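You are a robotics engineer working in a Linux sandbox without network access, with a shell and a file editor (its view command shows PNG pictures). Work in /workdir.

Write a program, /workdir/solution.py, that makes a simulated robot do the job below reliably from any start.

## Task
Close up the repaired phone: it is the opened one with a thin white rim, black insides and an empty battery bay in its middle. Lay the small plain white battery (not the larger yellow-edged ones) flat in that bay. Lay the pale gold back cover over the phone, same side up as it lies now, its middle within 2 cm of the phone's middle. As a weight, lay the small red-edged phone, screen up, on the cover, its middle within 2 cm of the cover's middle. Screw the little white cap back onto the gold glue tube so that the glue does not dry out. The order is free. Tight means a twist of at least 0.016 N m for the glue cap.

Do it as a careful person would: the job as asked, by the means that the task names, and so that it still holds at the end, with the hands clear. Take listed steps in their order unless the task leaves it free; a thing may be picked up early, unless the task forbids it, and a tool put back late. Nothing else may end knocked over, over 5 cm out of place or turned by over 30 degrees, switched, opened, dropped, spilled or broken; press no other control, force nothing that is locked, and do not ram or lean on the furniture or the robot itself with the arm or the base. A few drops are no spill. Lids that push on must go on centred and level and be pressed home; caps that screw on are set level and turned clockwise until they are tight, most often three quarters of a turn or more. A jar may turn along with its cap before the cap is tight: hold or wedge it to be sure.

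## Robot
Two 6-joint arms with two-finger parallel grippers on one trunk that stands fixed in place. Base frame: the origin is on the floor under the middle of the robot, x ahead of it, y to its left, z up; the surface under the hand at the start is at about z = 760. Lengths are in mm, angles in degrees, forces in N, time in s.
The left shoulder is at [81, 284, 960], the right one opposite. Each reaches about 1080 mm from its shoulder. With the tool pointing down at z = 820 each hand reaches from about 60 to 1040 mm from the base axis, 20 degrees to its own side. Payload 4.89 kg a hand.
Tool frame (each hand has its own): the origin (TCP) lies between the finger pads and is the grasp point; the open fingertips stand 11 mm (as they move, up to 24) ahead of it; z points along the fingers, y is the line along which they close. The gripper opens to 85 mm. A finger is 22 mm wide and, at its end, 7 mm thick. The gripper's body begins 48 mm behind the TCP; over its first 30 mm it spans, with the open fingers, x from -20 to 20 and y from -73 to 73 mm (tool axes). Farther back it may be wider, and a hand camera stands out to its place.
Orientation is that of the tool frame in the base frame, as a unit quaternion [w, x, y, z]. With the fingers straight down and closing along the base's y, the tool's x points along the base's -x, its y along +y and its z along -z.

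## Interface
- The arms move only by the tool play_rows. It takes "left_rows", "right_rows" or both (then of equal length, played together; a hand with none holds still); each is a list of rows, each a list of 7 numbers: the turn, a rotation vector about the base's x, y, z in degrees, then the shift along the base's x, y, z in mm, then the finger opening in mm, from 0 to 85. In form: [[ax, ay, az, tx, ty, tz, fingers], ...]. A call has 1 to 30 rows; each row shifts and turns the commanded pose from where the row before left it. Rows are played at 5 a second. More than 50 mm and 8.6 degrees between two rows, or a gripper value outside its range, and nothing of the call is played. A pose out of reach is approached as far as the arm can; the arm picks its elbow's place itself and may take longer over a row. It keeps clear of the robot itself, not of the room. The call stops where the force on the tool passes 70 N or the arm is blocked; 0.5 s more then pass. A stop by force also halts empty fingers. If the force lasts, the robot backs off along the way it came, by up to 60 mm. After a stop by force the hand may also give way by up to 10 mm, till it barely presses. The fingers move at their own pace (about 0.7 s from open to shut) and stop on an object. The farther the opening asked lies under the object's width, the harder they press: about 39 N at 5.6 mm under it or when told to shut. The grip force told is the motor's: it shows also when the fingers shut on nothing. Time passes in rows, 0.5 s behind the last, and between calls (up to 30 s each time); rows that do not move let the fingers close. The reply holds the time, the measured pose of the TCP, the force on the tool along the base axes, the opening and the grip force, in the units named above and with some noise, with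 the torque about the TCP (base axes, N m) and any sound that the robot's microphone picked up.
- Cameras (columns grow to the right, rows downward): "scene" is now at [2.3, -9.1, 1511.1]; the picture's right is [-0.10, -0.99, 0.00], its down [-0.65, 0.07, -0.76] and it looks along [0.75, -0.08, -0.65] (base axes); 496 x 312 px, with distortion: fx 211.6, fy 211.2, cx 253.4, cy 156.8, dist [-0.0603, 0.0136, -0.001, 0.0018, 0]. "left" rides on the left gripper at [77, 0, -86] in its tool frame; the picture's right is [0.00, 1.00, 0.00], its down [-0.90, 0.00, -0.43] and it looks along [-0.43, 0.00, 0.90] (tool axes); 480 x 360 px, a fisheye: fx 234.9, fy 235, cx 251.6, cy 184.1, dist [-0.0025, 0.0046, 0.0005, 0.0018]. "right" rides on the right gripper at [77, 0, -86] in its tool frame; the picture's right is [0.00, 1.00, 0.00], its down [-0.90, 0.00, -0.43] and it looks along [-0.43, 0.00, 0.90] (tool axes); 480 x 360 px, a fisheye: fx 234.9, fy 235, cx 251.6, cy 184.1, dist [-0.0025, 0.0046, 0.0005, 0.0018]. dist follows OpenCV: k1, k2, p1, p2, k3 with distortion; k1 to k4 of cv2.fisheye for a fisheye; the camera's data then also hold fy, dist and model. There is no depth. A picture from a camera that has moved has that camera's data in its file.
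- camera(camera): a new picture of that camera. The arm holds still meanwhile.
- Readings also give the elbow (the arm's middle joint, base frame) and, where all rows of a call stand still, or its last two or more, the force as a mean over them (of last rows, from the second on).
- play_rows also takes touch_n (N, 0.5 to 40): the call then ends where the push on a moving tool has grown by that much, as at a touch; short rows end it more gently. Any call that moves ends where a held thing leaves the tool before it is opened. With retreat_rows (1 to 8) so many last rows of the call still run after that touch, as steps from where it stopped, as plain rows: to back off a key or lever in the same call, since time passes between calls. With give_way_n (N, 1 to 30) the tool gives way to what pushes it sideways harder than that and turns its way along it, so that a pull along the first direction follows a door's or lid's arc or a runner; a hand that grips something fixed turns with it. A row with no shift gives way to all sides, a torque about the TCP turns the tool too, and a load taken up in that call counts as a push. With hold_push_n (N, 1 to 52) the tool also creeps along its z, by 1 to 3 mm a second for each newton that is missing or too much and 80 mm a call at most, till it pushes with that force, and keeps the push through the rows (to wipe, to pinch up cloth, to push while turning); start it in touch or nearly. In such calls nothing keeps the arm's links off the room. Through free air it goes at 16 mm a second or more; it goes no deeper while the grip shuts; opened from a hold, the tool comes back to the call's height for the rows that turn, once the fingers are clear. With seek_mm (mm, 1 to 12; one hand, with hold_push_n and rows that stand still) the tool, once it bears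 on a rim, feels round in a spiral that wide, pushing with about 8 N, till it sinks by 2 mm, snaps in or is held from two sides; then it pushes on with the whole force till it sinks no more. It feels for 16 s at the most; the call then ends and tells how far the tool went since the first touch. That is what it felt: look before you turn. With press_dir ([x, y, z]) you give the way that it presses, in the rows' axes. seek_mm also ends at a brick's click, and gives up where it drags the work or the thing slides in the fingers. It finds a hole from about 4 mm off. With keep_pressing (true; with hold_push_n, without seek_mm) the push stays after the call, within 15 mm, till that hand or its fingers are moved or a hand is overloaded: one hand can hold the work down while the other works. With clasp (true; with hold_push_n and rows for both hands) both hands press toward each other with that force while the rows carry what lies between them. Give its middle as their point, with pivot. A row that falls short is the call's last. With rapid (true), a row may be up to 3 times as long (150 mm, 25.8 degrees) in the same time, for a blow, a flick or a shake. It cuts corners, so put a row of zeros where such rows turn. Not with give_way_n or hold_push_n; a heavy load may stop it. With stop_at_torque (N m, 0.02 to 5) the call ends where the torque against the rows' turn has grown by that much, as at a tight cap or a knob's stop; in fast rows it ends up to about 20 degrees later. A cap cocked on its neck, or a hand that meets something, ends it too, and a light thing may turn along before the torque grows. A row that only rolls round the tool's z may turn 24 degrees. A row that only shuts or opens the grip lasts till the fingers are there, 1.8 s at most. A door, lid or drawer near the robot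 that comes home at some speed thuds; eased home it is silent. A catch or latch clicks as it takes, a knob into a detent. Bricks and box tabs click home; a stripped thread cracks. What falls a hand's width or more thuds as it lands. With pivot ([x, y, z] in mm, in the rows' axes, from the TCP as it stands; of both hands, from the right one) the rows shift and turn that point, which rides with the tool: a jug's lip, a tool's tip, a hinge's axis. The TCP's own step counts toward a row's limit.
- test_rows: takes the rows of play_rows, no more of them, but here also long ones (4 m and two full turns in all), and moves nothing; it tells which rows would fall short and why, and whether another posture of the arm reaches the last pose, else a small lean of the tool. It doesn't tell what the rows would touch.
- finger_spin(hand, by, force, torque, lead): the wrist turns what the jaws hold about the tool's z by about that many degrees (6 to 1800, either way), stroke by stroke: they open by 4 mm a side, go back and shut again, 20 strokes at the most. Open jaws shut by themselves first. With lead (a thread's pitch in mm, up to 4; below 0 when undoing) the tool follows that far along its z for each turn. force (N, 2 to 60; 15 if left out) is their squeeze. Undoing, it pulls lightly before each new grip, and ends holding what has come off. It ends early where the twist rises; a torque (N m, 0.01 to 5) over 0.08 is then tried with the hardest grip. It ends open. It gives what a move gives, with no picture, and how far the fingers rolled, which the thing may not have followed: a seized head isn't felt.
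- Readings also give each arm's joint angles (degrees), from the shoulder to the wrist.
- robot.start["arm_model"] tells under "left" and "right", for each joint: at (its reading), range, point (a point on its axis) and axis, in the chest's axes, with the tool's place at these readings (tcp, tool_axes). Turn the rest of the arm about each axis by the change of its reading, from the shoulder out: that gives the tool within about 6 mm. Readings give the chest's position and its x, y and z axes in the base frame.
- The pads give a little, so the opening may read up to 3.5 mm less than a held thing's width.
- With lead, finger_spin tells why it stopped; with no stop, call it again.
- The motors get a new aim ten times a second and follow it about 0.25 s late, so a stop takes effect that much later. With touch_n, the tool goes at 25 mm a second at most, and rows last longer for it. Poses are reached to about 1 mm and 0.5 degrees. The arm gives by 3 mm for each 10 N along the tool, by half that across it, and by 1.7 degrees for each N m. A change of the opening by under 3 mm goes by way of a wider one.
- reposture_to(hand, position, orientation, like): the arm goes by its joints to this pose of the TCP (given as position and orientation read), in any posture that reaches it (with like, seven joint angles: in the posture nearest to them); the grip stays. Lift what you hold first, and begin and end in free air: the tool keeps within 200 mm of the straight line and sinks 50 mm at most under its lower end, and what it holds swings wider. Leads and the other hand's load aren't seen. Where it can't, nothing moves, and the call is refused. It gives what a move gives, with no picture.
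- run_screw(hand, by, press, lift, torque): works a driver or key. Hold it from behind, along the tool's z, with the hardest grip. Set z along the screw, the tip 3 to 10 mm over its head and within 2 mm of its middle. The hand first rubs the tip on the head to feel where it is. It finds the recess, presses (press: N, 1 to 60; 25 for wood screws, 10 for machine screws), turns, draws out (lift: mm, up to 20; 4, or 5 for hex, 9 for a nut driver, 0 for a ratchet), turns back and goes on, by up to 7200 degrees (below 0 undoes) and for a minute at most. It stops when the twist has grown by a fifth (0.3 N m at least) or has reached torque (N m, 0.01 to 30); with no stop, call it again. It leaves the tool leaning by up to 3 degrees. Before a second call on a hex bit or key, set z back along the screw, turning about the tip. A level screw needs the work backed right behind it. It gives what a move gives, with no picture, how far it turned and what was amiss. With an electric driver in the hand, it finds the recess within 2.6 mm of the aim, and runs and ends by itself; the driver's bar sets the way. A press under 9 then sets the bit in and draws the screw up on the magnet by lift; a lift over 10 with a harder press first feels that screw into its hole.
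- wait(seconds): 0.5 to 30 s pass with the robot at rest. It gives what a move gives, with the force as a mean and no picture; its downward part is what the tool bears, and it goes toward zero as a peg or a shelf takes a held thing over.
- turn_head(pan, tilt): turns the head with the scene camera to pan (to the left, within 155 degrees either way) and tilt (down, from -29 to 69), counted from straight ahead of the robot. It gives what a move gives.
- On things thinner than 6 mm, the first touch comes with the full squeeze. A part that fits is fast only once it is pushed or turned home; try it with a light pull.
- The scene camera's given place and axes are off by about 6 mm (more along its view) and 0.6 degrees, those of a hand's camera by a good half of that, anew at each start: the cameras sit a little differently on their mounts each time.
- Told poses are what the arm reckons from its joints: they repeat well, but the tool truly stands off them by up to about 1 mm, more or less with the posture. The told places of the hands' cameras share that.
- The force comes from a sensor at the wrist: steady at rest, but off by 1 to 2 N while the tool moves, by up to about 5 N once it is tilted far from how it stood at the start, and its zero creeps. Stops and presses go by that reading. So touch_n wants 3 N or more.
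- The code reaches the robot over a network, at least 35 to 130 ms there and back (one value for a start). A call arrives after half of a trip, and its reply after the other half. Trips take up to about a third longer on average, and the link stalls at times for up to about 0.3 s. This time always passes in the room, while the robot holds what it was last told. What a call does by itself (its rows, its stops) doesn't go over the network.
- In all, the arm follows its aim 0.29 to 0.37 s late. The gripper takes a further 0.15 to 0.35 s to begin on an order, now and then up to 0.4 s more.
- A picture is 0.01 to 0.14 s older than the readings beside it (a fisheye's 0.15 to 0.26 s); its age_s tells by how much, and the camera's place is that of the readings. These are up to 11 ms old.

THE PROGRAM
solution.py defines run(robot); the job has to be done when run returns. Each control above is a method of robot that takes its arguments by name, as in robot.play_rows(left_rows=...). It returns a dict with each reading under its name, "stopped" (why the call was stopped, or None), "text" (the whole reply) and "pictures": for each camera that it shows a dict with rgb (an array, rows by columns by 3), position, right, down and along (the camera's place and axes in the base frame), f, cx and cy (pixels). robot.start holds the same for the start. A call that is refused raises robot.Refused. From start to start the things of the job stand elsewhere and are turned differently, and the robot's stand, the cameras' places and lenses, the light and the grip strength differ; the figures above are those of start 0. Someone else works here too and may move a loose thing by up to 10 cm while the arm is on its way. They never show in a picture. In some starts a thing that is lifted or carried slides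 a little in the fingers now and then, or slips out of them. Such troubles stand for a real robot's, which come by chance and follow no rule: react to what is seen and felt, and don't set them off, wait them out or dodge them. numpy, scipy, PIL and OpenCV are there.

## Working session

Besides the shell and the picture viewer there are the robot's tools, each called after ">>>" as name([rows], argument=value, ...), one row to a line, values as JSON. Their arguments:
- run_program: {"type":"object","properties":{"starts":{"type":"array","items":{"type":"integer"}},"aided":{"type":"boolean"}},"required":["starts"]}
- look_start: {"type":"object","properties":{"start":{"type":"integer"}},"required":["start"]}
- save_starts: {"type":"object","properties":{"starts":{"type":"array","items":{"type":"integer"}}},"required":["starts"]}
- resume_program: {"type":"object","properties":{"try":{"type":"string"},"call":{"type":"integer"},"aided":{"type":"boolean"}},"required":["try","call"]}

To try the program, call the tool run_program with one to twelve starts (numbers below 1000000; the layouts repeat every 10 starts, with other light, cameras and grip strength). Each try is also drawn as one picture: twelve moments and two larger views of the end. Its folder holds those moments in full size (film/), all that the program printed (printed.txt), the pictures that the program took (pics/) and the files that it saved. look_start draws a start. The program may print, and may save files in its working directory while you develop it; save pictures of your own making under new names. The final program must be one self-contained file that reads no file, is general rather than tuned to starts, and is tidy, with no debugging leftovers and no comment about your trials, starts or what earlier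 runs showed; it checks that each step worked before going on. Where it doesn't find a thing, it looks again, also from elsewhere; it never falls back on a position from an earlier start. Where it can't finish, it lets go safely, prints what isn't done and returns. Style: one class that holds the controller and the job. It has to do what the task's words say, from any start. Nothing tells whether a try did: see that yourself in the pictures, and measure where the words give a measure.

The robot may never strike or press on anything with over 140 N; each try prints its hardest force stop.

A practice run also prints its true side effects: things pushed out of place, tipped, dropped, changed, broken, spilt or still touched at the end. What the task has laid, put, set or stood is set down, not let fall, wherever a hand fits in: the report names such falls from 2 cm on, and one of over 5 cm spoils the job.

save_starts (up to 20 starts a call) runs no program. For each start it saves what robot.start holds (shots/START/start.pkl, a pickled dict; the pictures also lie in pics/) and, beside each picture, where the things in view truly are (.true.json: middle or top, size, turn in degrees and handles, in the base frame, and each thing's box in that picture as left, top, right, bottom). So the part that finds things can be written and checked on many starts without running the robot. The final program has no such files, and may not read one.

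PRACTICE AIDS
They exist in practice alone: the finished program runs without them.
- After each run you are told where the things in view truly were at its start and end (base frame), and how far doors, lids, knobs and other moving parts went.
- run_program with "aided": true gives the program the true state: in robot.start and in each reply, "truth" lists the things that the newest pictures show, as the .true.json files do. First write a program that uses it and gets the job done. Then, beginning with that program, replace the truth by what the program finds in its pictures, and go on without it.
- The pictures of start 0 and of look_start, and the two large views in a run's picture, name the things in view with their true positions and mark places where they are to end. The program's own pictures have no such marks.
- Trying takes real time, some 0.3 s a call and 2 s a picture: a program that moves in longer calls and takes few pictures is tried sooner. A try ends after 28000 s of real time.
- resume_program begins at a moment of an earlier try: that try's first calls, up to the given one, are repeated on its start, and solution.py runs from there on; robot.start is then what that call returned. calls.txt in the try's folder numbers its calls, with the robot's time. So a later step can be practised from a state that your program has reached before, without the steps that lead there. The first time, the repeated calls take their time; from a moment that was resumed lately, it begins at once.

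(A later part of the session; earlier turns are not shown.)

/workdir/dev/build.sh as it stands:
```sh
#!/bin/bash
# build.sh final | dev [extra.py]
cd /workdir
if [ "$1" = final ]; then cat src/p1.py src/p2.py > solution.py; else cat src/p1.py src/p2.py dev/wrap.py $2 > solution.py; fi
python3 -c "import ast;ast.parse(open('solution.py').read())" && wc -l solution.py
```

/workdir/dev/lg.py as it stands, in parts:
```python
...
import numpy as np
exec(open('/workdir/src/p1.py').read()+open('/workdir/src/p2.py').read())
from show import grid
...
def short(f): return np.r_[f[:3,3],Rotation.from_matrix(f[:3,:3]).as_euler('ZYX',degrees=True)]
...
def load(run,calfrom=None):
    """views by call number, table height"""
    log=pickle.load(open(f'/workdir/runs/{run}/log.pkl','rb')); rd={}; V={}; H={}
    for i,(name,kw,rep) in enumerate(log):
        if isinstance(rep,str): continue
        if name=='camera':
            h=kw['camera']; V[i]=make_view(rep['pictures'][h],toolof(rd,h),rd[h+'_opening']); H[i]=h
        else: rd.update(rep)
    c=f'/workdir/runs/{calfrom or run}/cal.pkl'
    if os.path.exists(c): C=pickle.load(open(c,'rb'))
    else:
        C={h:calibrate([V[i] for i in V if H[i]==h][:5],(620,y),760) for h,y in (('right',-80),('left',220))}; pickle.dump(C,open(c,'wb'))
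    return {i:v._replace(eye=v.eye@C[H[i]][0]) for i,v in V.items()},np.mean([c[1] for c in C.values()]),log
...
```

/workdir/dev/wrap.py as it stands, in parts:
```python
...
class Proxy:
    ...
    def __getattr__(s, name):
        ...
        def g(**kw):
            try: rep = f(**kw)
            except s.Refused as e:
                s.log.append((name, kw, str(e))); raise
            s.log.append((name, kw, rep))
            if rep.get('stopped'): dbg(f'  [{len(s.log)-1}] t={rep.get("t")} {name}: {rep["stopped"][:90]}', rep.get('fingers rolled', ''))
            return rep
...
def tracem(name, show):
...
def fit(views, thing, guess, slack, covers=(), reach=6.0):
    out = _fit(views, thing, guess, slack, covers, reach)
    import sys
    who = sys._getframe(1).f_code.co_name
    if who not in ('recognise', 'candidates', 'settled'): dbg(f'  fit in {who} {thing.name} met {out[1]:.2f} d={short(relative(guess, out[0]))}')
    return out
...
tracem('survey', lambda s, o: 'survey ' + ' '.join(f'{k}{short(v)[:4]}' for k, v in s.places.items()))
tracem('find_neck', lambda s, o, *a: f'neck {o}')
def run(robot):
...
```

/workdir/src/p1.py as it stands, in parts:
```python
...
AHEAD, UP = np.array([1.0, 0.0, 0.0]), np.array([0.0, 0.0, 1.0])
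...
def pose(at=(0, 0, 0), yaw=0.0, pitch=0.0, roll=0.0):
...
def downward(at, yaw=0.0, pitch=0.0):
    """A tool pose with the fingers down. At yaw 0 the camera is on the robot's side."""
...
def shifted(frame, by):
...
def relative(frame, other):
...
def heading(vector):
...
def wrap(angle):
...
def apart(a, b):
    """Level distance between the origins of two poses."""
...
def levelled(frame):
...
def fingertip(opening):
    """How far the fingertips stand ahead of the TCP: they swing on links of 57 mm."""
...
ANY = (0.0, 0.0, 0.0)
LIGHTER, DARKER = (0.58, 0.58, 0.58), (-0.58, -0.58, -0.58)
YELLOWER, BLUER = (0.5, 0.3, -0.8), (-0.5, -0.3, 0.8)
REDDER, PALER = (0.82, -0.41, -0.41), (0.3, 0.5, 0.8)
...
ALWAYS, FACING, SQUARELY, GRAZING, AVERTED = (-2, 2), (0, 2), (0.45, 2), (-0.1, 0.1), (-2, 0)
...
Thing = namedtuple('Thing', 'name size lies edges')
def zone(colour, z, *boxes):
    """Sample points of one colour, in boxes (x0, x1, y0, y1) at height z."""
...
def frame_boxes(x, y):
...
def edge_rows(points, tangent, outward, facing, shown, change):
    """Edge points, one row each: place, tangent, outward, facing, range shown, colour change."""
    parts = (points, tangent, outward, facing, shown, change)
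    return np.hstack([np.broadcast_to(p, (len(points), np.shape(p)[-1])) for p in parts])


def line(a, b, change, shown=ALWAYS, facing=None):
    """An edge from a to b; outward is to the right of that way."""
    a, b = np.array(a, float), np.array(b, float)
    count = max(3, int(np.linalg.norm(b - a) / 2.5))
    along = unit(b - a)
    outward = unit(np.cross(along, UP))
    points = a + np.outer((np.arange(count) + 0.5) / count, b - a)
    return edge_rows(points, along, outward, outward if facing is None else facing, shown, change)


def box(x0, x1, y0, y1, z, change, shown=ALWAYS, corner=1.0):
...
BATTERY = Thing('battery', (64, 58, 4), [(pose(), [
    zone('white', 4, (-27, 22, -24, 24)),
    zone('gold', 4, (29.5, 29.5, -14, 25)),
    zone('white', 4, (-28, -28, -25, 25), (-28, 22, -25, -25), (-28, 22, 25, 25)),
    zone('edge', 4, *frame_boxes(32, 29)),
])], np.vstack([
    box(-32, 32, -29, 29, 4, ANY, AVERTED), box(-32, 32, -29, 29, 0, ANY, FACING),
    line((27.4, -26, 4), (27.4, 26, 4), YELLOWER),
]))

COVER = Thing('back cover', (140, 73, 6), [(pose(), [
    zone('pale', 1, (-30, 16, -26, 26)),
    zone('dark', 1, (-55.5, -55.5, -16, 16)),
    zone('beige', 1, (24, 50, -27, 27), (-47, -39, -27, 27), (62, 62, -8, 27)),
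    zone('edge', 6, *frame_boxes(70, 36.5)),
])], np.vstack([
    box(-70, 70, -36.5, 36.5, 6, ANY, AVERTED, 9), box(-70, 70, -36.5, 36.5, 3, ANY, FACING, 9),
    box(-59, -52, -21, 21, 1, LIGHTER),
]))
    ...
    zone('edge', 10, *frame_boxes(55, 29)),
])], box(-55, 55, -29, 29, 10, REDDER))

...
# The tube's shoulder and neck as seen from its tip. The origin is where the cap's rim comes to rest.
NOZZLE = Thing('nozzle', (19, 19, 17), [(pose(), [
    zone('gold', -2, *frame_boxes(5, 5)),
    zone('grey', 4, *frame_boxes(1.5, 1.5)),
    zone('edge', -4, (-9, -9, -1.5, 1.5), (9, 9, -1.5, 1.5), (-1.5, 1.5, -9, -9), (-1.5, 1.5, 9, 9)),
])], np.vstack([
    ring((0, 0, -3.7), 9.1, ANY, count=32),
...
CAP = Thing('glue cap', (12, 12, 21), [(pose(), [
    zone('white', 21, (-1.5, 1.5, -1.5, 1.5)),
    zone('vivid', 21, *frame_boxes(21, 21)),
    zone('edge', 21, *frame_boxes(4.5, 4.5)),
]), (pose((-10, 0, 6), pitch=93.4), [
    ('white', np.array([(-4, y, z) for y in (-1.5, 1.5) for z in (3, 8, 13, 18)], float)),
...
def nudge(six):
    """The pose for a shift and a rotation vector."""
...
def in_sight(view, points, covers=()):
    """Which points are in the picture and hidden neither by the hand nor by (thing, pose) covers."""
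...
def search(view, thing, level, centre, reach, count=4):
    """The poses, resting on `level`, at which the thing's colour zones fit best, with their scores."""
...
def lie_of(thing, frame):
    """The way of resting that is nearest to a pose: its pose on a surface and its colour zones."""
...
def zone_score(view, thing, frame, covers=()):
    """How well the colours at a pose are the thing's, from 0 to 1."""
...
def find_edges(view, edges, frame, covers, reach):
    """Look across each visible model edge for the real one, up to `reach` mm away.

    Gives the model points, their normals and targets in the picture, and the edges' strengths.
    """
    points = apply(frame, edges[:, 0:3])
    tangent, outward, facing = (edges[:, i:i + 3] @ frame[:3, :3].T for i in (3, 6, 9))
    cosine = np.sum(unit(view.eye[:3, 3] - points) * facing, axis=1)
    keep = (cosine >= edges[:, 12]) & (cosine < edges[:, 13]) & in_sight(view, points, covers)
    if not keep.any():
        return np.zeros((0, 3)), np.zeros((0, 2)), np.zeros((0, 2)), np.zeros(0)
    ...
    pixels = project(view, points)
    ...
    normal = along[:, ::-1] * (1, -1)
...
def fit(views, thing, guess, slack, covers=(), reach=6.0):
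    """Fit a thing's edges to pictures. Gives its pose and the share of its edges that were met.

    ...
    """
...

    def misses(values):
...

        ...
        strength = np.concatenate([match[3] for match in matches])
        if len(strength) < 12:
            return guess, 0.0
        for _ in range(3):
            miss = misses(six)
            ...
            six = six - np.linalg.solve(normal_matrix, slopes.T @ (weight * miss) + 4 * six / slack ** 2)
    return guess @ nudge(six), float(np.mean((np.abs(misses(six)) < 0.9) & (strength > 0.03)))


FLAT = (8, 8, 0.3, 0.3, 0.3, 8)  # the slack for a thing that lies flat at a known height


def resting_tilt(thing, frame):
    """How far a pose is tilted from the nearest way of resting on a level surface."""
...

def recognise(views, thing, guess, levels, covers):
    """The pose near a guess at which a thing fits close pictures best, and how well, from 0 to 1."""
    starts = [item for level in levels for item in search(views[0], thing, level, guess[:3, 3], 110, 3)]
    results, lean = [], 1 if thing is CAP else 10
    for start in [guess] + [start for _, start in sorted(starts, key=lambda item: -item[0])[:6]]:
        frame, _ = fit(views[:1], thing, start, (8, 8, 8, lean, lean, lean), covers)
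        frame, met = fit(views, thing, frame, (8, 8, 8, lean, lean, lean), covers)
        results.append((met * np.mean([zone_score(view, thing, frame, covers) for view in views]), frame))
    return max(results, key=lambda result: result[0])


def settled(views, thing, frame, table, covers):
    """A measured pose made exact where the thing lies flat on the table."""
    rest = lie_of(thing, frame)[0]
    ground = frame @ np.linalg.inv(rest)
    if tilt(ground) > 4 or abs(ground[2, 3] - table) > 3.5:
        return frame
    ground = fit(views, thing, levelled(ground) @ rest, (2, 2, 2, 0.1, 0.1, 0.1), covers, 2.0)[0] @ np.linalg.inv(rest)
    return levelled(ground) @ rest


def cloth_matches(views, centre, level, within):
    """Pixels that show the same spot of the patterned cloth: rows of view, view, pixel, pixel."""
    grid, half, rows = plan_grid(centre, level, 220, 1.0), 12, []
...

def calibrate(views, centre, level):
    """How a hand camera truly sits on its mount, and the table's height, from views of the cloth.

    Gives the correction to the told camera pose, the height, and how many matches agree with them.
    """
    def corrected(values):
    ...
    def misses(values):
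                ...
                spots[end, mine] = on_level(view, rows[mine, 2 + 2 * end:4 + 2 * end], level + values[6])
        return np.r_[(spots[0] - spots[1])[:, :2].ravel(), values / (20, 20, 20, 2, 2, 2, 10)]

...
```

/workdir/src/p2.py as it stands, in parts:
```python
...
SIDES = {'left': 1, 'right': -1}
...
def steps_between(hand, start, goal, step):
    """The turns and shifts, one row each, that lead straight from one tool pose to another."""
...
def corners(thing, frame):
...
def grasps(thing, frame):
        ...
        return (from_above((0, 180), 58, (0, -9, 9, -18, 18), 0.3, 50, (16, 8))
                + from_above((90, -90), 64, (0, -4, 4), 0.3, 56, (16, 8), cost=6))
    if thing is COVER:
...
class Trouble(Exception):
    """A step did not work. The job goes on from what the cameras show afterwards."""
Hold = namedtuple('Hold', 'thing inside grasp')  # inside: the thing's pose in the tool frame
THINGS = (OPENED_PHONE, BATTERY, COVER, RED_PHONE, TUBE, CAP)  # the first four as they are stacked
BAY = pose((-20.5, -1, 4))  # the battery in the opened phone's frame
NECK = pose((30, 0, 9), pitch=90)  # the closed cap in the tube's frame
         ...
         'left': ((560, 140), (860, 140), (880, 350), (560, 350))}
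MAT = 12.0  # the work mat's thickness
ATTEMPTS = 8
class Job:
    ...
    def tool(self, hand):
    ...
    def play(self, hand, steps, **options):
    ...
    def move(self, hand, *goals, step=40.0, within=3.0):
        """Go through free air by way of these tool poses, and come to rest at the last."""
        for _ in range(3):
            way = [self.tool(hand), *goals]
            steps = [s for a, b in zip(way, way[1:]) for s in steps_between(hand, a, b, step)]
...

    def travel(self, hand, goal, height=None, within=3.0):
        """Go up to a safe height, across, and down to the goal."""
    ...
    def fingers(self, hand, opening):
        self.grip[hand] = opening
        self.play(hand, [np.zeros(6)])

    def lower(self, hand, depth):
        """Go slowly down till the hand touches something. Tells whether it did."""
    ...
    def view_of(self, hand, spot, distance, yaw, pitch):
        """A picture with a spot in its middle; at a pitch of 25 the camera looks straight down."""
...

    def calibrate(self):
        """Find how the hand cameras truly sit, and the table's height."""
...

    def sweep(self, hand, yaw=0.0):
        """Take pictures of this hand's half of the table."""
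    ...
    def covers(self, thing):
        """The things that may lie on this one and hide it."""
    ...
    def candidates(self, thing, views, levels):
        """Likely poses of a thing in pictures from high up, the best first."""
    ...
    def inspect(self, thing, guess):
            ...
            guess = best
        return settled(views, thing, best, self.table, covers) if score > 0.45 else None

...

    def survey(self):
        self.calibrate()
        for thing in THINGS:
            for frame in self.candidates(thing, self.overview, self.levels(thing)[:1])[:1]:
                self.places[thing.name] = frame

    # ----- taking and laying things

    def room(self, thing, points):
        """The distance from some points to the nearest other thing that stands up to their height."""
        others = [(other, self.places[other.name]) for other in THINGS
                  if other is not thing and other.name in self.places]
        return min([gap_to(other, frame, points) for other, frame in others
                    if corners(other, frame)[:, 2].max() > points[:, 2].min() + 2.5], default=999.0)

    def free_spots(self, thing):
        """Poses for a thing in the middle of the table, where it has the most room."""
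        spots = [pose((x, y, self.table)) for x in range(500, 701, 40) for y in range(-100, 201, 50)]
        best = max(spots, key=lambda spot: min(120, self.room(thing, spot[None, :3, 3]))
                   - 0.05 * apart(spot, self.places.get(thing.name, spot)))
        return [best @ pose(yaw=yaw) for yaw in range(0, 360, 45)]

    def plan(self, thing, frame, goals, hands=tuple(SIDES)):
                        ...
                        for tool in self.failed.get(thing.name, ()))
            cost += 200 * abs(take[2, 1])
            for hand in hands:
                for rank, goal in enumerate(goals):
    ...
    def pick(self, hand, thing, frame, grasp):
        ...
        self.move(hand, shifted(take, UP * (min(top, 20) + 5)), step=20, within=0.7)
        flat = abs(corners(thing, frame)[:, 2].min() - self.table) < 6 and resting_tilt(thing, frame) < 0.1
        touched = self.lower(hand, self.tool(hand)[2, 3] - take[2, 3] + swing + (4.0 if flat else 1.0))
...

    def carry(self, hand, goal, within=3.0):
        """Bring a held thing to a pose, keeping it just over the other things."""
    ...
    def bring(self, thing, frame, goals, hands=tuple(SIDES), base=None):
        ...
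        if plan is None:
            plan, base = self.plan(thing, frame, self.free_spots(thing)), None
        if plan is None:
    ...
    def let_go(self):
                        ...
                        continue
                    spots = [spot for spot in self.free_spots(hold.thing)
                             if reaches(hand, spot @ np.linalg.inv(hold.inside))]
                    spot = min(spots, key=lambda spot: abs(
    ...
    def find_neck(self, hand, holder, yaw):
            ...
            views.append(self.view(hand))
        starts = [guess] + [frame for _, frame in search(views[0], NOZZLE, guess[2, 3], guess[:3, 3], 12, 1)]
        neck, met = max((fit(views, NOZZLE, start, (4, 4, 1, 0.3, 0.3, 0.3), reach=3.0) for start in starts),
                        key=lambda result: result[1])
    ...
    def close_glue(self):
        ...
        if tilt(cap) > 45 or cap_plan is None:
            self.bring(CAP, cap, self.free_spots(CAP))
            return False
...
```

```bash
cd /workdir && python3 - <<'E'
s=open('/workdir/src/p1.py').read()
def rep(a,b,n=1):
    global s
    assert s.count(a)>=1,a
    s=s.replace(a,b)
rep('''    """Edge points, one row each: place, tangent, outward, facing, range shown, colour change."""
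    parts = (points, tangent, outward, facing, shown, change)
''','''    """Edge points, one row each: place, tangent, outward, facing, range shown, colour change, reach."""
    parts = (points, tangent, outward, facing, shown, change, [np.inf])
''')
rep('''def line(a, b,''','''def faint(edges):
    """Edges beside a stronger one: they are sought only once the pose is nearly known."""
    return np.column_stack([edges[:, :-1], np.full(len(edges), 1.5)])


def line(a, b,''')
rep('''    box(-32, 32, -29, 29, 4, ANY, AVERTED), box(-32, 32, -29, 29, 0, ANY, FACING),
    line((27.4, -26, 4), (27.4, 26, 4), YELLOWER),''','''    box(-32, 31.6, -28.8, 28.8, 4, ANY, AVERTED), box(-32, 31.4, -28.8, 28.8, 0, ANY, FACING),
    line((27.7, -26, 4), (27.7, 26, 4), YELLOWER),''')
rep('''    box(-70, 70, -36.5, 36.5, 6, ANY, AVERTED, 9), box(-70, 70, -36.5, 36.5, 3, ANY, FACING, 9),
    box(-59, -52, -21, 21, 1, LIGHTER),''','''    box(-70, 70, -36.5, 36.5, 3, ANY, FACING, 9), faint(box(-70, 70, -36.5, 36.5, 6, ANY, AVERTED, 9)),
    box(-67.7, 67.7, -34.2, 34.2, 2.5, DARKER, (-2, -0.14), 9), box(-59.4, -52, -21.4, 21.4, 1, LIGHTER),''')
rep("])], box(-55, 55, -29, 29, 10, REDDER))","""])], np.vstack([
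    box(-55, 55, -29, 29, 10, REDDER), faint(box(-43.5, 47, -25.3, 25.3, 10, DARKER)),
    faint(line((49.6, -5, 10), (49.6, 5, 10), LIGHTER)), faint(line((51.8, -5, 10), (51.8, 5, 10), DARKER)),
]))""")
rep('''NOZZLE = Thing('nozzle', (19, 19, 17), [(pose(), [
    zone('gold', -2, *frame_boxes(5, 5)),
    zone('grey', 4, *frame_boxes(1.5, 1.5)),
    zone('edge', -4, (-9, -9, -1.5, 1.5), (9, 9, -1.5, 1.5), (-1.5, 1.5, -9, -9), (-1.5, 1.5, 9, 9)),
])], np.vstack([''','''NOZZLE = Thing('nozzle', (19, 19, 17), [], np.vstack([''')
rep("keep = (cosine >= edges[:, 12]) & (cosine < edges[:, 13]) & in_sight(view, points, covers)",
    "keep = (cosine >= edges[:, 12]) & (cosine < edges[:, 13]) & (reach <= edges[:, 17])\n    keep &= in_sight(view, points, covers)")
rep('''        if len(strength) < 12:
            return guess, 0.0
        for _ in range(3):''','''        if len(strength) < 12:
            continue
        for _ in range(3):''')
rep('''    return guess @ nudge(six), float(np.mean((np.abs(misses(six)) < 0.9) & (strength > 0.03)))''',
'''    met = (np.abs(misses(six)) < 0.9) & (strength > 0.03)
    return guess @ nudge(six), met.sum() / max(len(met), 24)''')
a=s.index("def recognise("); b=s.index("def cloth_matches(")
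s=s[:a]+'''def recognise(views, thing, guess, levels, covers):
    """How well a thing fits close pictures, from 0 to 1, and its best pose there, near a guess.

    Where it fits about as well lying flat on the first of the levels, that is its pose.
    """
    def rated(frame, met):
        return met * np.mean([zone_score(view, thing, frame, covers) for view in views]), frame

    found = [item for level in levels for item in search(views[0], thing, level, guess[:3, 3], 110, 3)]
    starts = [guess] + [start for _, start in sorted(found, key=lambda item: -item[0])[:6]]
    slack = (8, 8, 8) + (1 if thing is CAP else 10,) * 3
    score, frame = max((rated(*fit(views, thing, fit(views[:1], thing, start, slack, covers)[0], slack, covers))
                        for start in starts), key=lambda result: result[0])
    rest = lie_of(thing, frame)[0]
    ground = frame @ np.linalg.inv(rest)
    ground = pose((*ground[:2, 3], levels[0]), heading(ground[:3, 0]))
    flat_score, flat = rated(*fit(views, thing, ground @ rest, FLAT, covers, 3.0))
    if flat_score > score - 0.08:
        return flat_score, levelled(flat @ np.linalg.inv(rest)) @ rest
    return score, frame


'''+s[b:]
rep("def calibrate(views, centre, level):","def calibrate(views, centre, level, doubt):")
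rep('''    Gives the correction to the told camera pose, the height, and how many matches agree with them.
''','''    `doubt` tells how far the given height may be off. Gives the correction to the told camera
    pose, the height, and how many matches agree with them.
''')
rep("values / (20, 20, 20, 2, 2, 2, 10)]","values / (20, 20, 20, 2, 2, 2, doubt)]")
rep("FLAT = (8, 8, 0.3, 0.3, 0.3, 8)","FLAT = (8, 8, 0.5, 0.3, 0.3, 8)")
a=s.index("def resting_tilt("); b=s.index("def recognise(")
s=s[:a]+s[b:]
open('/workdir/src/p1.py','w').write(s)

s=open('/workdir/src/p2.py').read()
a=s.index("    def calibrate(self):"); b=s.index("    def sweep(")
s=s[:a]+'''    def calibrate(self, hand):
        """Find how a hand's camera truly sits, and the table's height. Gives the pictures as taken."""
        views, spot = [], np.array([*CLOTH[hand], self.table])
        for turn in (0, 40):
            views += [self.view_of(hand, spot, distance, yaw + turn, pitch) for distance, yaw, pitch in
                      ((260, 80, 0), (260, 0, 0), (260, 0, 25), (260, -80, 0), (200, -40, -10))]
            mount, level, agreed = calibrate(views, spot, self.table, 10.0)
            if agreed >= 60:
                self.mount[hand], self.table = mount, level
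                self.overview += [view._replace(eye=view.eye @ mount) for view in views]
                return views
        raise Trouble(f'the {hand} camera could not be calibrated')

    def feel_table(self, hand):
        """The table's height as the fingertips feel it at a free spot."""
        spot = self.free_spots(None, CLOTH[hand])[0][:3, 3]
        self.grip[hand] = 40.0
        self.travel(hand, downward(spot + UP * (fingertip(40) + 12)))
        if not self.lower(hand, 22):
            raise Trouble('the table was not felt')
        return self.tool(hand)[2, 3] - fingertip(40)

'''+s[b:]
a=s.index("    def survey(self):"); b=s.index("    # ----- taking and laying")
s=s[:a]+'''    def survey(self):
        """Calibrate the cameras by sight and touch, and see roughly where the things are."""
        views, levels = {}, []
        for hand in SIDES:
            views[hand] = self.calibrate(hand)
            self.sweep(hand)
        for thing in THINGS:
            for frame in self.candidates(thing, self.overview, self.levels(thing)[:1])[:1]:
                self.places[thing.name] = frame
        for hand in reversed(SIDES):
            level = self.feel_table(hand)
            if abs(level - self.table) < 3.5:
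                self.mount[hand] = calibrate(views[hand], CLOTH[hand], level, 0.02)[0]
                levels.append(level)
        self.table = float(np.mean(levels or self.table))

'''+s[b:]
rep("MAT = 12.0 ","CLOTH = {'left': (620, 220), 'right': (620, -80)}  # where each hand's camera is calibrated\nMAT = 12.0 ")
rep('''    def free_spots(self, thing):
        """Poses for a thing in the middle of the table, where it has the most room."""
        spots = [pose((x, y, self.table)) for x in range(500, 701, 40) for y in range(-100, 201, 50)]
        best = max(spots, key=lambda spot: min(120, self.room(thing, spot[None, :3, 3]))
                   - 0.05 * apart(spot, self.places.get(thing.name, spot)))
''','''    def free_spots(self, thing, near):
        """Poses for a thing in the middle of the table where it has room, turned every way."""
        spots = [pose((x, y, self.table)) for x in range(500, 701, 40) for y in range(-150, 251, 50)]
        best = max(spots, key=lambda spot: min(110, self.room(thing, spot[None, :3, 3]))
                   - 0.05 * np.linalg.norm(spot[:2, 3] - near[:2]))
''')
rep("self.free_spots(thing)), None","self.free_spots(thing, frame[:3, 3])), None")
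rep("self.free_spots(hold.thing)\n","self.free_spots(hold.thing, self.tool(hand)[:3, 3])\n")
rep("self.free_spots(CAP))","self.free_spots(CAP, cap[:3, 3]))")
rep("        return settled(views, thing, best, self.table, covers) if score > 0.45 else None","        return best if score > 0.45 else None")
a=s.index("        flat = abs(corners(thing, frame)"); b=s.index("    def carry(")
s=s[:a]+'''        touched = self.lower(hand, self.tool(hand)[2, 3] - take[2, 3] + swing + 3.5)
        rise = max(-1.5, self.tool(hand)[2, 3] + swing - take[2, 3]) if touched else 0.0
        self.move(hand, shifted(take, UP * rise), within=0.5)

        view = self.view(hand)
        seen, met = fit([view], thing, frame, (4, 4, 0.5, 0.5, 0.5, 3), self.covers(thing))
        if met < 0.4 or apart(seen, frame) > 4 or zone_score(view, thing, seen) < 0.4:
            raise Trouble(f'the {thing.name} is not where it was')
        self.failed.setdefault(thing.name, []).append(take)
        if grasp.tips + rise > thing.size[2] - 1.5:
            raise Trouble(f'the fingers cannot get down beside the {thing.name}')
        self.move(hand, shifted(take, (*(seen - frame)[:2, 3], rise)), within=0.7)
        self.fingers(hand, grasp.shut)
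        if abs(self.readings[hand + '_opening'] - grasp.width) > (grasp.width - grasp.shut) / 2:
            self.fingers(hand, grasp.opening)
            raise Trouble(f'the fingers missed the {thing.name}')
        inside = relative(self.tool(hand), seen)
        inside[1, 3] = np.linalg.inv(grasp.tool)[1, 3]  # shutting centres it between the fingers
        self.held[hand] = Hold(thing, inside, grasp)
        del self.places[thing.name], self.failed[thing.name]

'''+s[b:]
rep('''        self.grip[hand] = opening
        self.play(hand, [np.zeros(6)])''','''        self.grip[hand] = opening
        self.play(hand, [np.zeros(6)] * 3)''')
a=s.index("        for _ in range(3):\n            way ="); b=s.index("    def travel(")
s=s[:a]+'''        def miss(goal):
            error = relative(goal, self.tool(hand))
            return max(np.linalg.norm(error[:3, 3]), np.degrees(Rotation.from_matrix(error[:3, :3]).magnitude()))

        for rest in (1, 2, 3):
            goals = [goal for goal in goals if miss(goal) > within]
            if not goals:
                return
            way = [self.tool(hand), *goals]
            steps = [s for a, b in zip(way, way[1:]) for s in steps_between(hand, a, b, step)]
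            stopped = self.play(hand, steps + [np.zeros(6)] * rest)
            if stopped:
                raise Trouble(f'the {hand} hand was stopped: {stopped}')
            goals = goals[-1:]
        if miss(goals[0]) > 3.0:
            raise Trouble(f'the {hand} hand cannot get to its pose')

'''+s[b:]
rep("goals = [goal for goal in goals if miss(goal) > within]\n            if not goals:\n                return\n","if max(map(miss, goals)) < within:\n                return\n")
rep('''        starts = [guess] + [frame for _, frame in search(views[0], NOZZLE, guess[2, 3], guess[:3, 3], 12, 1)]
''','''        starts = [shifted(guess, (x, y, 0)) for x in (-4, 0, 4) for y in (-4, 0, 4)]
''')
rep("            cost += 200 * abs(take[2, 1])\n","            cost += 200 * abs(take[2, 1]) - 15 * np.clip((take - frame @ pose(UP * grasp.tool[2, 3]))[2, 3], -1, 1) * (thing is BATTERY)\n")
rep("BAY = pose((-20.5, -1, 4))","BAY = pose((-18.5, -1, 4))")
rep("(0, -4, 4), 0.3, 56","(0, -9, 9, -18, 18), 0.3, 56")
open('/workdir/src/p2.py','w').write(s)
for f in ('dev/lg.py',):
    t=open(f).read().replace("(620,y),760)","(620,y),760,10)"); open(f,'w').write(t)
t=open('dev/wrap.py').read().replace("'settled')","'<genexpr>')").replace("tracem('find_neck'","tracem('feel_table', lambda s, o, *a: f'table felt {o:.1f}')\ntracem('find_neck'").replace("if rep.get('stopped'): dbg","if rep.get('stopped') and 'as much as was asked' not in rep['stopped']: dbg"); open('dev/wrap.py','w').write(t)
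E
dev/build.sh dev; python3 - <<'E'
import sys; sys.path.insert(0,'dev')
from lg import *
V,z,log=load('013_start0'); k=list(V); 
for j in ([221,223],)+tuple([k[i],k[i+1]] for i in range(len(k)-1) if 231<k[i]<400 and k[i+1]-k[i]==2 and V[k[i]].tool[0,3]<780):
    vs=[V[i] for i in j]; c=pose((722,243,759),1)
    g,q=fit(vs,COVER,c,(8,8,8,10,10,10)); r=recognise(vs,COVER,c,(758.5,776),[]); print(short(g),round(q,2),round(r[0],2),short(r[1]))
E
```

```text
1264 solution.py
[720.3 244.5 759.3   0.3  -0.1   0.1] 0.97 0.97 [720.4 244.5 759.1   0.3   0.    0. ]
[720.4 244.5 759.    0.3  -0.5   0.4] 0.97 0.95 [720.4 244.5 758.9   0.3   0.    0. ]
[720.4 244.6 759.3   0.3  -0.1   0.5] 0.96 0.96 [720.5 244.6 759.1   0.3   0.    0. ]
[720.3 244.7 758.9   0.4  -0.2   0.2] 0.92 0.92 [720.3 244.7 758.8   0.4   0.    0. ]
[720.3 244.6 759.6   0.3   0.1   0.1] 0.91 0.93 [720.3 244.6 759.3   0.3   0.    0. ]
[720.4 244.6 759.2   0.3  -0.2   0.4] 0.96 0.95 [720.5 244.6 759.    0.3   0.    0. ]
[720.3 244.5 758.9   0.3  -0.3   0.3] 0.94 0.95 [720.3 244.6 758.8   0.3   0.    0. ]
[720.3 244.7 759.6   0.3  -0.1  -0. ] 0.86 0.92 [720.4 244.7 759.3   0.3   0.    0. ]
```

>>> run_program(starts=[0,2,9])

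```text
start 0: the program ran to its end; ended at 420 s after 204 calls; force stops 0; side effects: none; picture: runs/014_start0/film.png
truly, at the start (base frame, mm): spare battery middle [585.0, 361.0, 762.0], turned 72.0 degrees; battery bay top [855.0, 226.0, 776.0], turned -90.0 degrees; back cover middle [721.0, 244.0, 763.0], turned -90.0 degrees; opened phone middle [874.0, 227.0, 776.0], turned -90.0 degrees; phone middle [545.0, -22.0, 765.0], turned -90.0 degrees; glue tube middle [719.0, -3.0, 769.0], turned -45.0 degrees; glue cap middle [720.0, -130.0, 771.0], turned -90.0 degrees; screwdriver middle [849.0, 325.0, 775.0], turned -155.0 degrees; speaker module middle [811.0, 227.0, 778.0], turned -90.0 degrees; board cover middle [918.0, 227.0, 778.0], turned -90.0 degrees; backless phone middle [978.0, 401.0, 783.0], turned -87.0 degrees; long phone frame middle [977.0, 399.0, 775.0], turned -85.0 degrees; nylon spudger middle [979.0, 356.0, 774.0], turned -87.0 degrees; screw dish middle [715.0, -475.0, 767.0], turned -90.0 degrees; pry stick middle [989.0, 332.0, 773.0], turned -94.0 degrees; pry lever middle [993.0, 318.0, 774.0], turned -97.0 degrees
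truly, at the end (base frame, mm): battery bay top [855.0, 225.0, 776.0], turned -90.0 degrees; back cover middle [873.0, 227.0, 783.0], turned -90.0 degrees; opened phone middle [874.0, 227.0, 776.0], turned -90.0 degrees; phone middle [873.0, 226.0, 786.0], turned -90.0 degrees; glue tube middle [719.0, -3.0, 769.0], turned -45.0 degrees; screw dish middle [715.0, -475.0, 767.0], turned -90.0 degrees; screwdriver middle [849.0, 325.0, 775.0], turned -155.0 degrees; temperature dial middle [813.0, -578.0, 790.0], turned to 0.0 degrees (shut 0.0, open 120.0); warming plate switch middle [822.0, -615.0, 791.0], turned to -12.0 degrees (shut -12.0, open 12.0)
truly, parts that move: tweezer leg turns from 0 (shut) to 3 (open) degrees: -0 at the start, -0 to -0 on the way, -0 at the end; swivel cap turns from 0 (shut) to 360 (open) degrees: 0 at the start, 0 to 0 on the way, 0 at the end; temperature dial turns from 0 (shut) to 120 (open) degrees: 0 at the start, 0 to 0 on the way, 0 at the end; warming plate switch turns from -12 (shut) to 12 (open) degrees: -12 at the start, -12 to -12 on the way, -12 at the end; wallet flap turns from 178 (shut) to 0 (open) degrees: 0 at the start, 0 to 0 on the way, 0 at the end; power key slides from 0 (shut) to 1 (open) mm: -0 at the start, -0 to -0 on the way, -0 at the end
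The glue cap is not where it was; trying again.
All done.
calls 205 t 420.4 cpu 33

start 2: the program ran to its end; ended at 28 s after 16 calls; force stops 0; side effects: none; picture: runs/014_start2/film.png
truly, at the start (base frame, mm): spare battery middle [516.0, 179.0, 762.0], turned 9.0 degrees; battery bay top [905.0, 126.0, 776.0], turned -90.0 degrees; back cover middle [654.0, 228.0, 763.0], turned -90.0 degrees; opened phone middle [924.0, 127.0, 776.0], turned -90.0 degrees; phone middle [515.0, -4.0, 765.0], turned -90.0 degrees; glue tube middle [769.0, -103.0, 769.0], turned -45.0 degrees; glue cap middle [770.0, -230.0, 771.0], turned -90.0 degrees; screwdriver middle [899.0, 225.0, 775.0], turned -155.0 degrees; speaker module middle [861.0, 127.0, 778.0], turned -90.0 degrees; backless phone middle [1028.0, 300.0, 783.0], turned -87.0 degrees; long phone frame middle [1027.0, 299.0, 775.0], turned -85.0 degrees; board cover middle [968.0, 127.0, 778.0], turned -90.0 degrees; nylon spudger middle [1029.0, 256.0, 774.0], turned -87.0 degrees; opening strip middle [929.0, -31.0, 772.0], turned -85.0 degrees; screw dish middle [765.0, -575.0, 767.0], turned -90.0 degrees; pry stick middle [1039.0, 232.0, 773.0], turned -94.0 degrees
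truly, at the end (base frame, mm): spare battery middle [516.0, 179.0, 762.0], turned 9.0 degrees; battery bay top [905.0, 126.0, 776.0], turned -90.0 degrees; back cover middle [654.0, 228.0, 763.0], turned -90.0 degrees; opened phone middle [924.0, 127.0, 776.0], turned -90.0 degrees; phone middle [515.0, -4.0, 765.0], turned -90.0 degrees; glue tube middle [769.0, -103.0, 769.0], turned -45.0 degrees; swivel cap middle [874.0, 279.0, 775.0], turned to 0.0 degrees (shut 0.0, open 360.0); screwdriver middle [899.0, 225.0, 775.0], turned -155.0 degrees; backless phone middle [1028.0, 300.0, 783.0], turned -87.0 degrees; long phone frame middle [1027.0, 299.0, 775.0], turned -85.0 degrees; nylon spudger middle [1029.0, 256.0, 774.0], turned -87.0 degrees; steel spudger middle [1043.0, 245.0, 773.0], turned -90.0 degrees; pry stick middle [1039.0, 232.0, 773.0], turned -94.0 degrees; speaker module middle [861.0, 127.0, 778.0], turned -90.0 degrees; pry lever middle [1043.0, 218.0, 774.0], turned -97.0 degrees; board cover middle [968.0, 127.0, 778.0], turned -90.0 degrees
truly, parts that move: tweezer leg turns from 0 (shut) to 3 (open) degrees: -0 at the start, -0 to -0 on the way, -0 at the end; swivel cap turns from 0 (shut) to 360 (open) degrees: 0 at the start, 0 to 0 on the way, 0 at the end
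run
    self.survey()
    ~~~~~~~~~~~^^
  File "solution.py", line 1234, in g
    try: out = f(self, *a, **k)
               ~^^^^^^^^^^^^^^^
  File "solution.py", line 902, in survey
    self.sweep(hand)
    ~~~~~~~~~~^^^^^^
  File "solution.py", line 808, in sweep
    self.travel(hand, downward((x, y, self.table + 170), yaw))
    ~~~~~~~~~~~^^^^^^^^^^^^^^^^^^^^^^^^^^^^^^^^^^^^^^^^^^^^^^^
  File "solution.py", line 752, in travel
    self.move(hand, raised(self.tool(hand), height), raised(goal, height), goal, within=within)
    ~~~~~~~~~^^^^^^^^^^^^^^^^^^^^^^^^^^^^^^^^^^^^^^^^^^^^^^^^^^^^^^^^^^^^^^^^^^^^^^^^^^^^^^^^^^
  File "solution.py", line 742, in move
    raise Trouble(f'the {hand} hand was stopped: {stopped}')
<run_path>.Trouble: the left hand was stopped: stopped in row 9 (left hand): the arm was blocked (forearm on something outside); the commanded pose is now the measured one

calls 17 t 28.2 cpu 1

start 9: the program ran to its end; ended at 479 s after 203 calls; force stops 0; side effects: none; picture: runs/014_start9/film.png
truly, at the start (base frame, mm): spare battery middle [776.0, 436.0, 762.0], turned -22.0 degrees; battery bay top [905.0, 226.0, 776.0], turned -90.0 degrees; back cover middle [538.0, 233.0, 763.0], turned -90.0 degrees; opened phone middle [924.0, 227.0, 776.0], turned -90.0 degrees; phone middle [635.0, -39.0, 765.0], turned -90.0 degrees; glue tube middle [769.0, -3.0, 769.0], turned -45.0 degrees; glue cap middle [770.0, -130.0, 771.0], turned -90.0 degrees; screwdriver middle [899.0, 325.0, 775.0], turned -155.0 degrees; speaker module middle [861.0, 227.0, 778.0], turned -90.0 degrees; screw dish middle [765.0, -475.0, 767.0], turned -90.0 degrees
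truly, at the end (base frame, mm): spare battery middle [776.0, 436.0, 762.0], turned -22.0 degrees; battery bay top [905.0, 226.0, 776.0], turned -90.0 degrees; back cover middle [538.0, 233.0, 763.0], turned -90.0 degrees; opened phone middle [924.0, 227.0, 776.0], turned -90.0 degrees; phone middle [635.0, -39.0, 765.0], turned -90.0 degrees; glue tube middle [765.0, -8.0, 769.0], turned -45.0 degrees; screw dish middle [765.0, -475.0, 767.0], turned -90.0 degrees
truly, parts that move: tweezer leg turns from 0 (shut) to 3 (open) degrees: -0 at the start, -0 to -0 on the way, -0 at the end; swivel cap turns from 0 (shut) to 360 (open) degrees: 0 at the start, 0 to 0 on the way, 0 at the end; wallet flap turns from 178 (shut) to 0 (open) degrees: 0 at the start, 0 to 0 on the way, 0 at the end; temperature dial turns from 0 (shut) to 120 (open) degrees: 0 at the start, 0 to 0 on the way, 0 at the end; power key slides from 0 (shut) to 1 (open) mm: -0 at the start, -0 to -0 on the way, -0 at the end; warming plate switch turns from -12 (shut) to 12 (open) degrees: -12 at the start, -12 to -12 on the way, -12 at the end
The left hand was stopped: stopped in row 14 (left hand): the arm was blocked (forearm on something outside); the commanded pose is now the measured one; trying again.
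The left hand was stopped: stopped in row 4 (left hand): the arm was blocked (forearm on something outside); the commanded pose is now the measured one; trying again.
The left hand was stopped: stopped in row 4 (left hand): the arm was blocked (forearm on something outside); the commanded pose is now the measured one; trying again.
The left hand was stopped: stopped in row 4 (left hand): the arm was blocked (forearm on something outside); the commanded pose is now the measured one; trying again.
The left hand was stopped: stopped in row 3 (left hand): the arm was blocked (forearm on something outside); the commanded pose is now the measured one; trying again.
The left hand was stopped: stopped in row 2 (left hand): the arm was blocked (forearm on something outside); the commanded pose is now the measured one; trying again.
The left hand was stopped: stopped in row 4 (left hand): the arm was blocked (forearm on something outside); the commanded pose is now the measured one; trying again.
The left hand was stopped: stopped in row 2 (left hand): the arm was blocked (forearm on something outside); the commanded pose is now the measured one; trying again.
The glue cap slipped out of the fingers; trying again.
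The glue cap slipped out of the fingers; trying again.
Not done: the battery in its bay, the cover on the phone, the red phone on the cover.
calls 204 t 479.3 cpu 31
```

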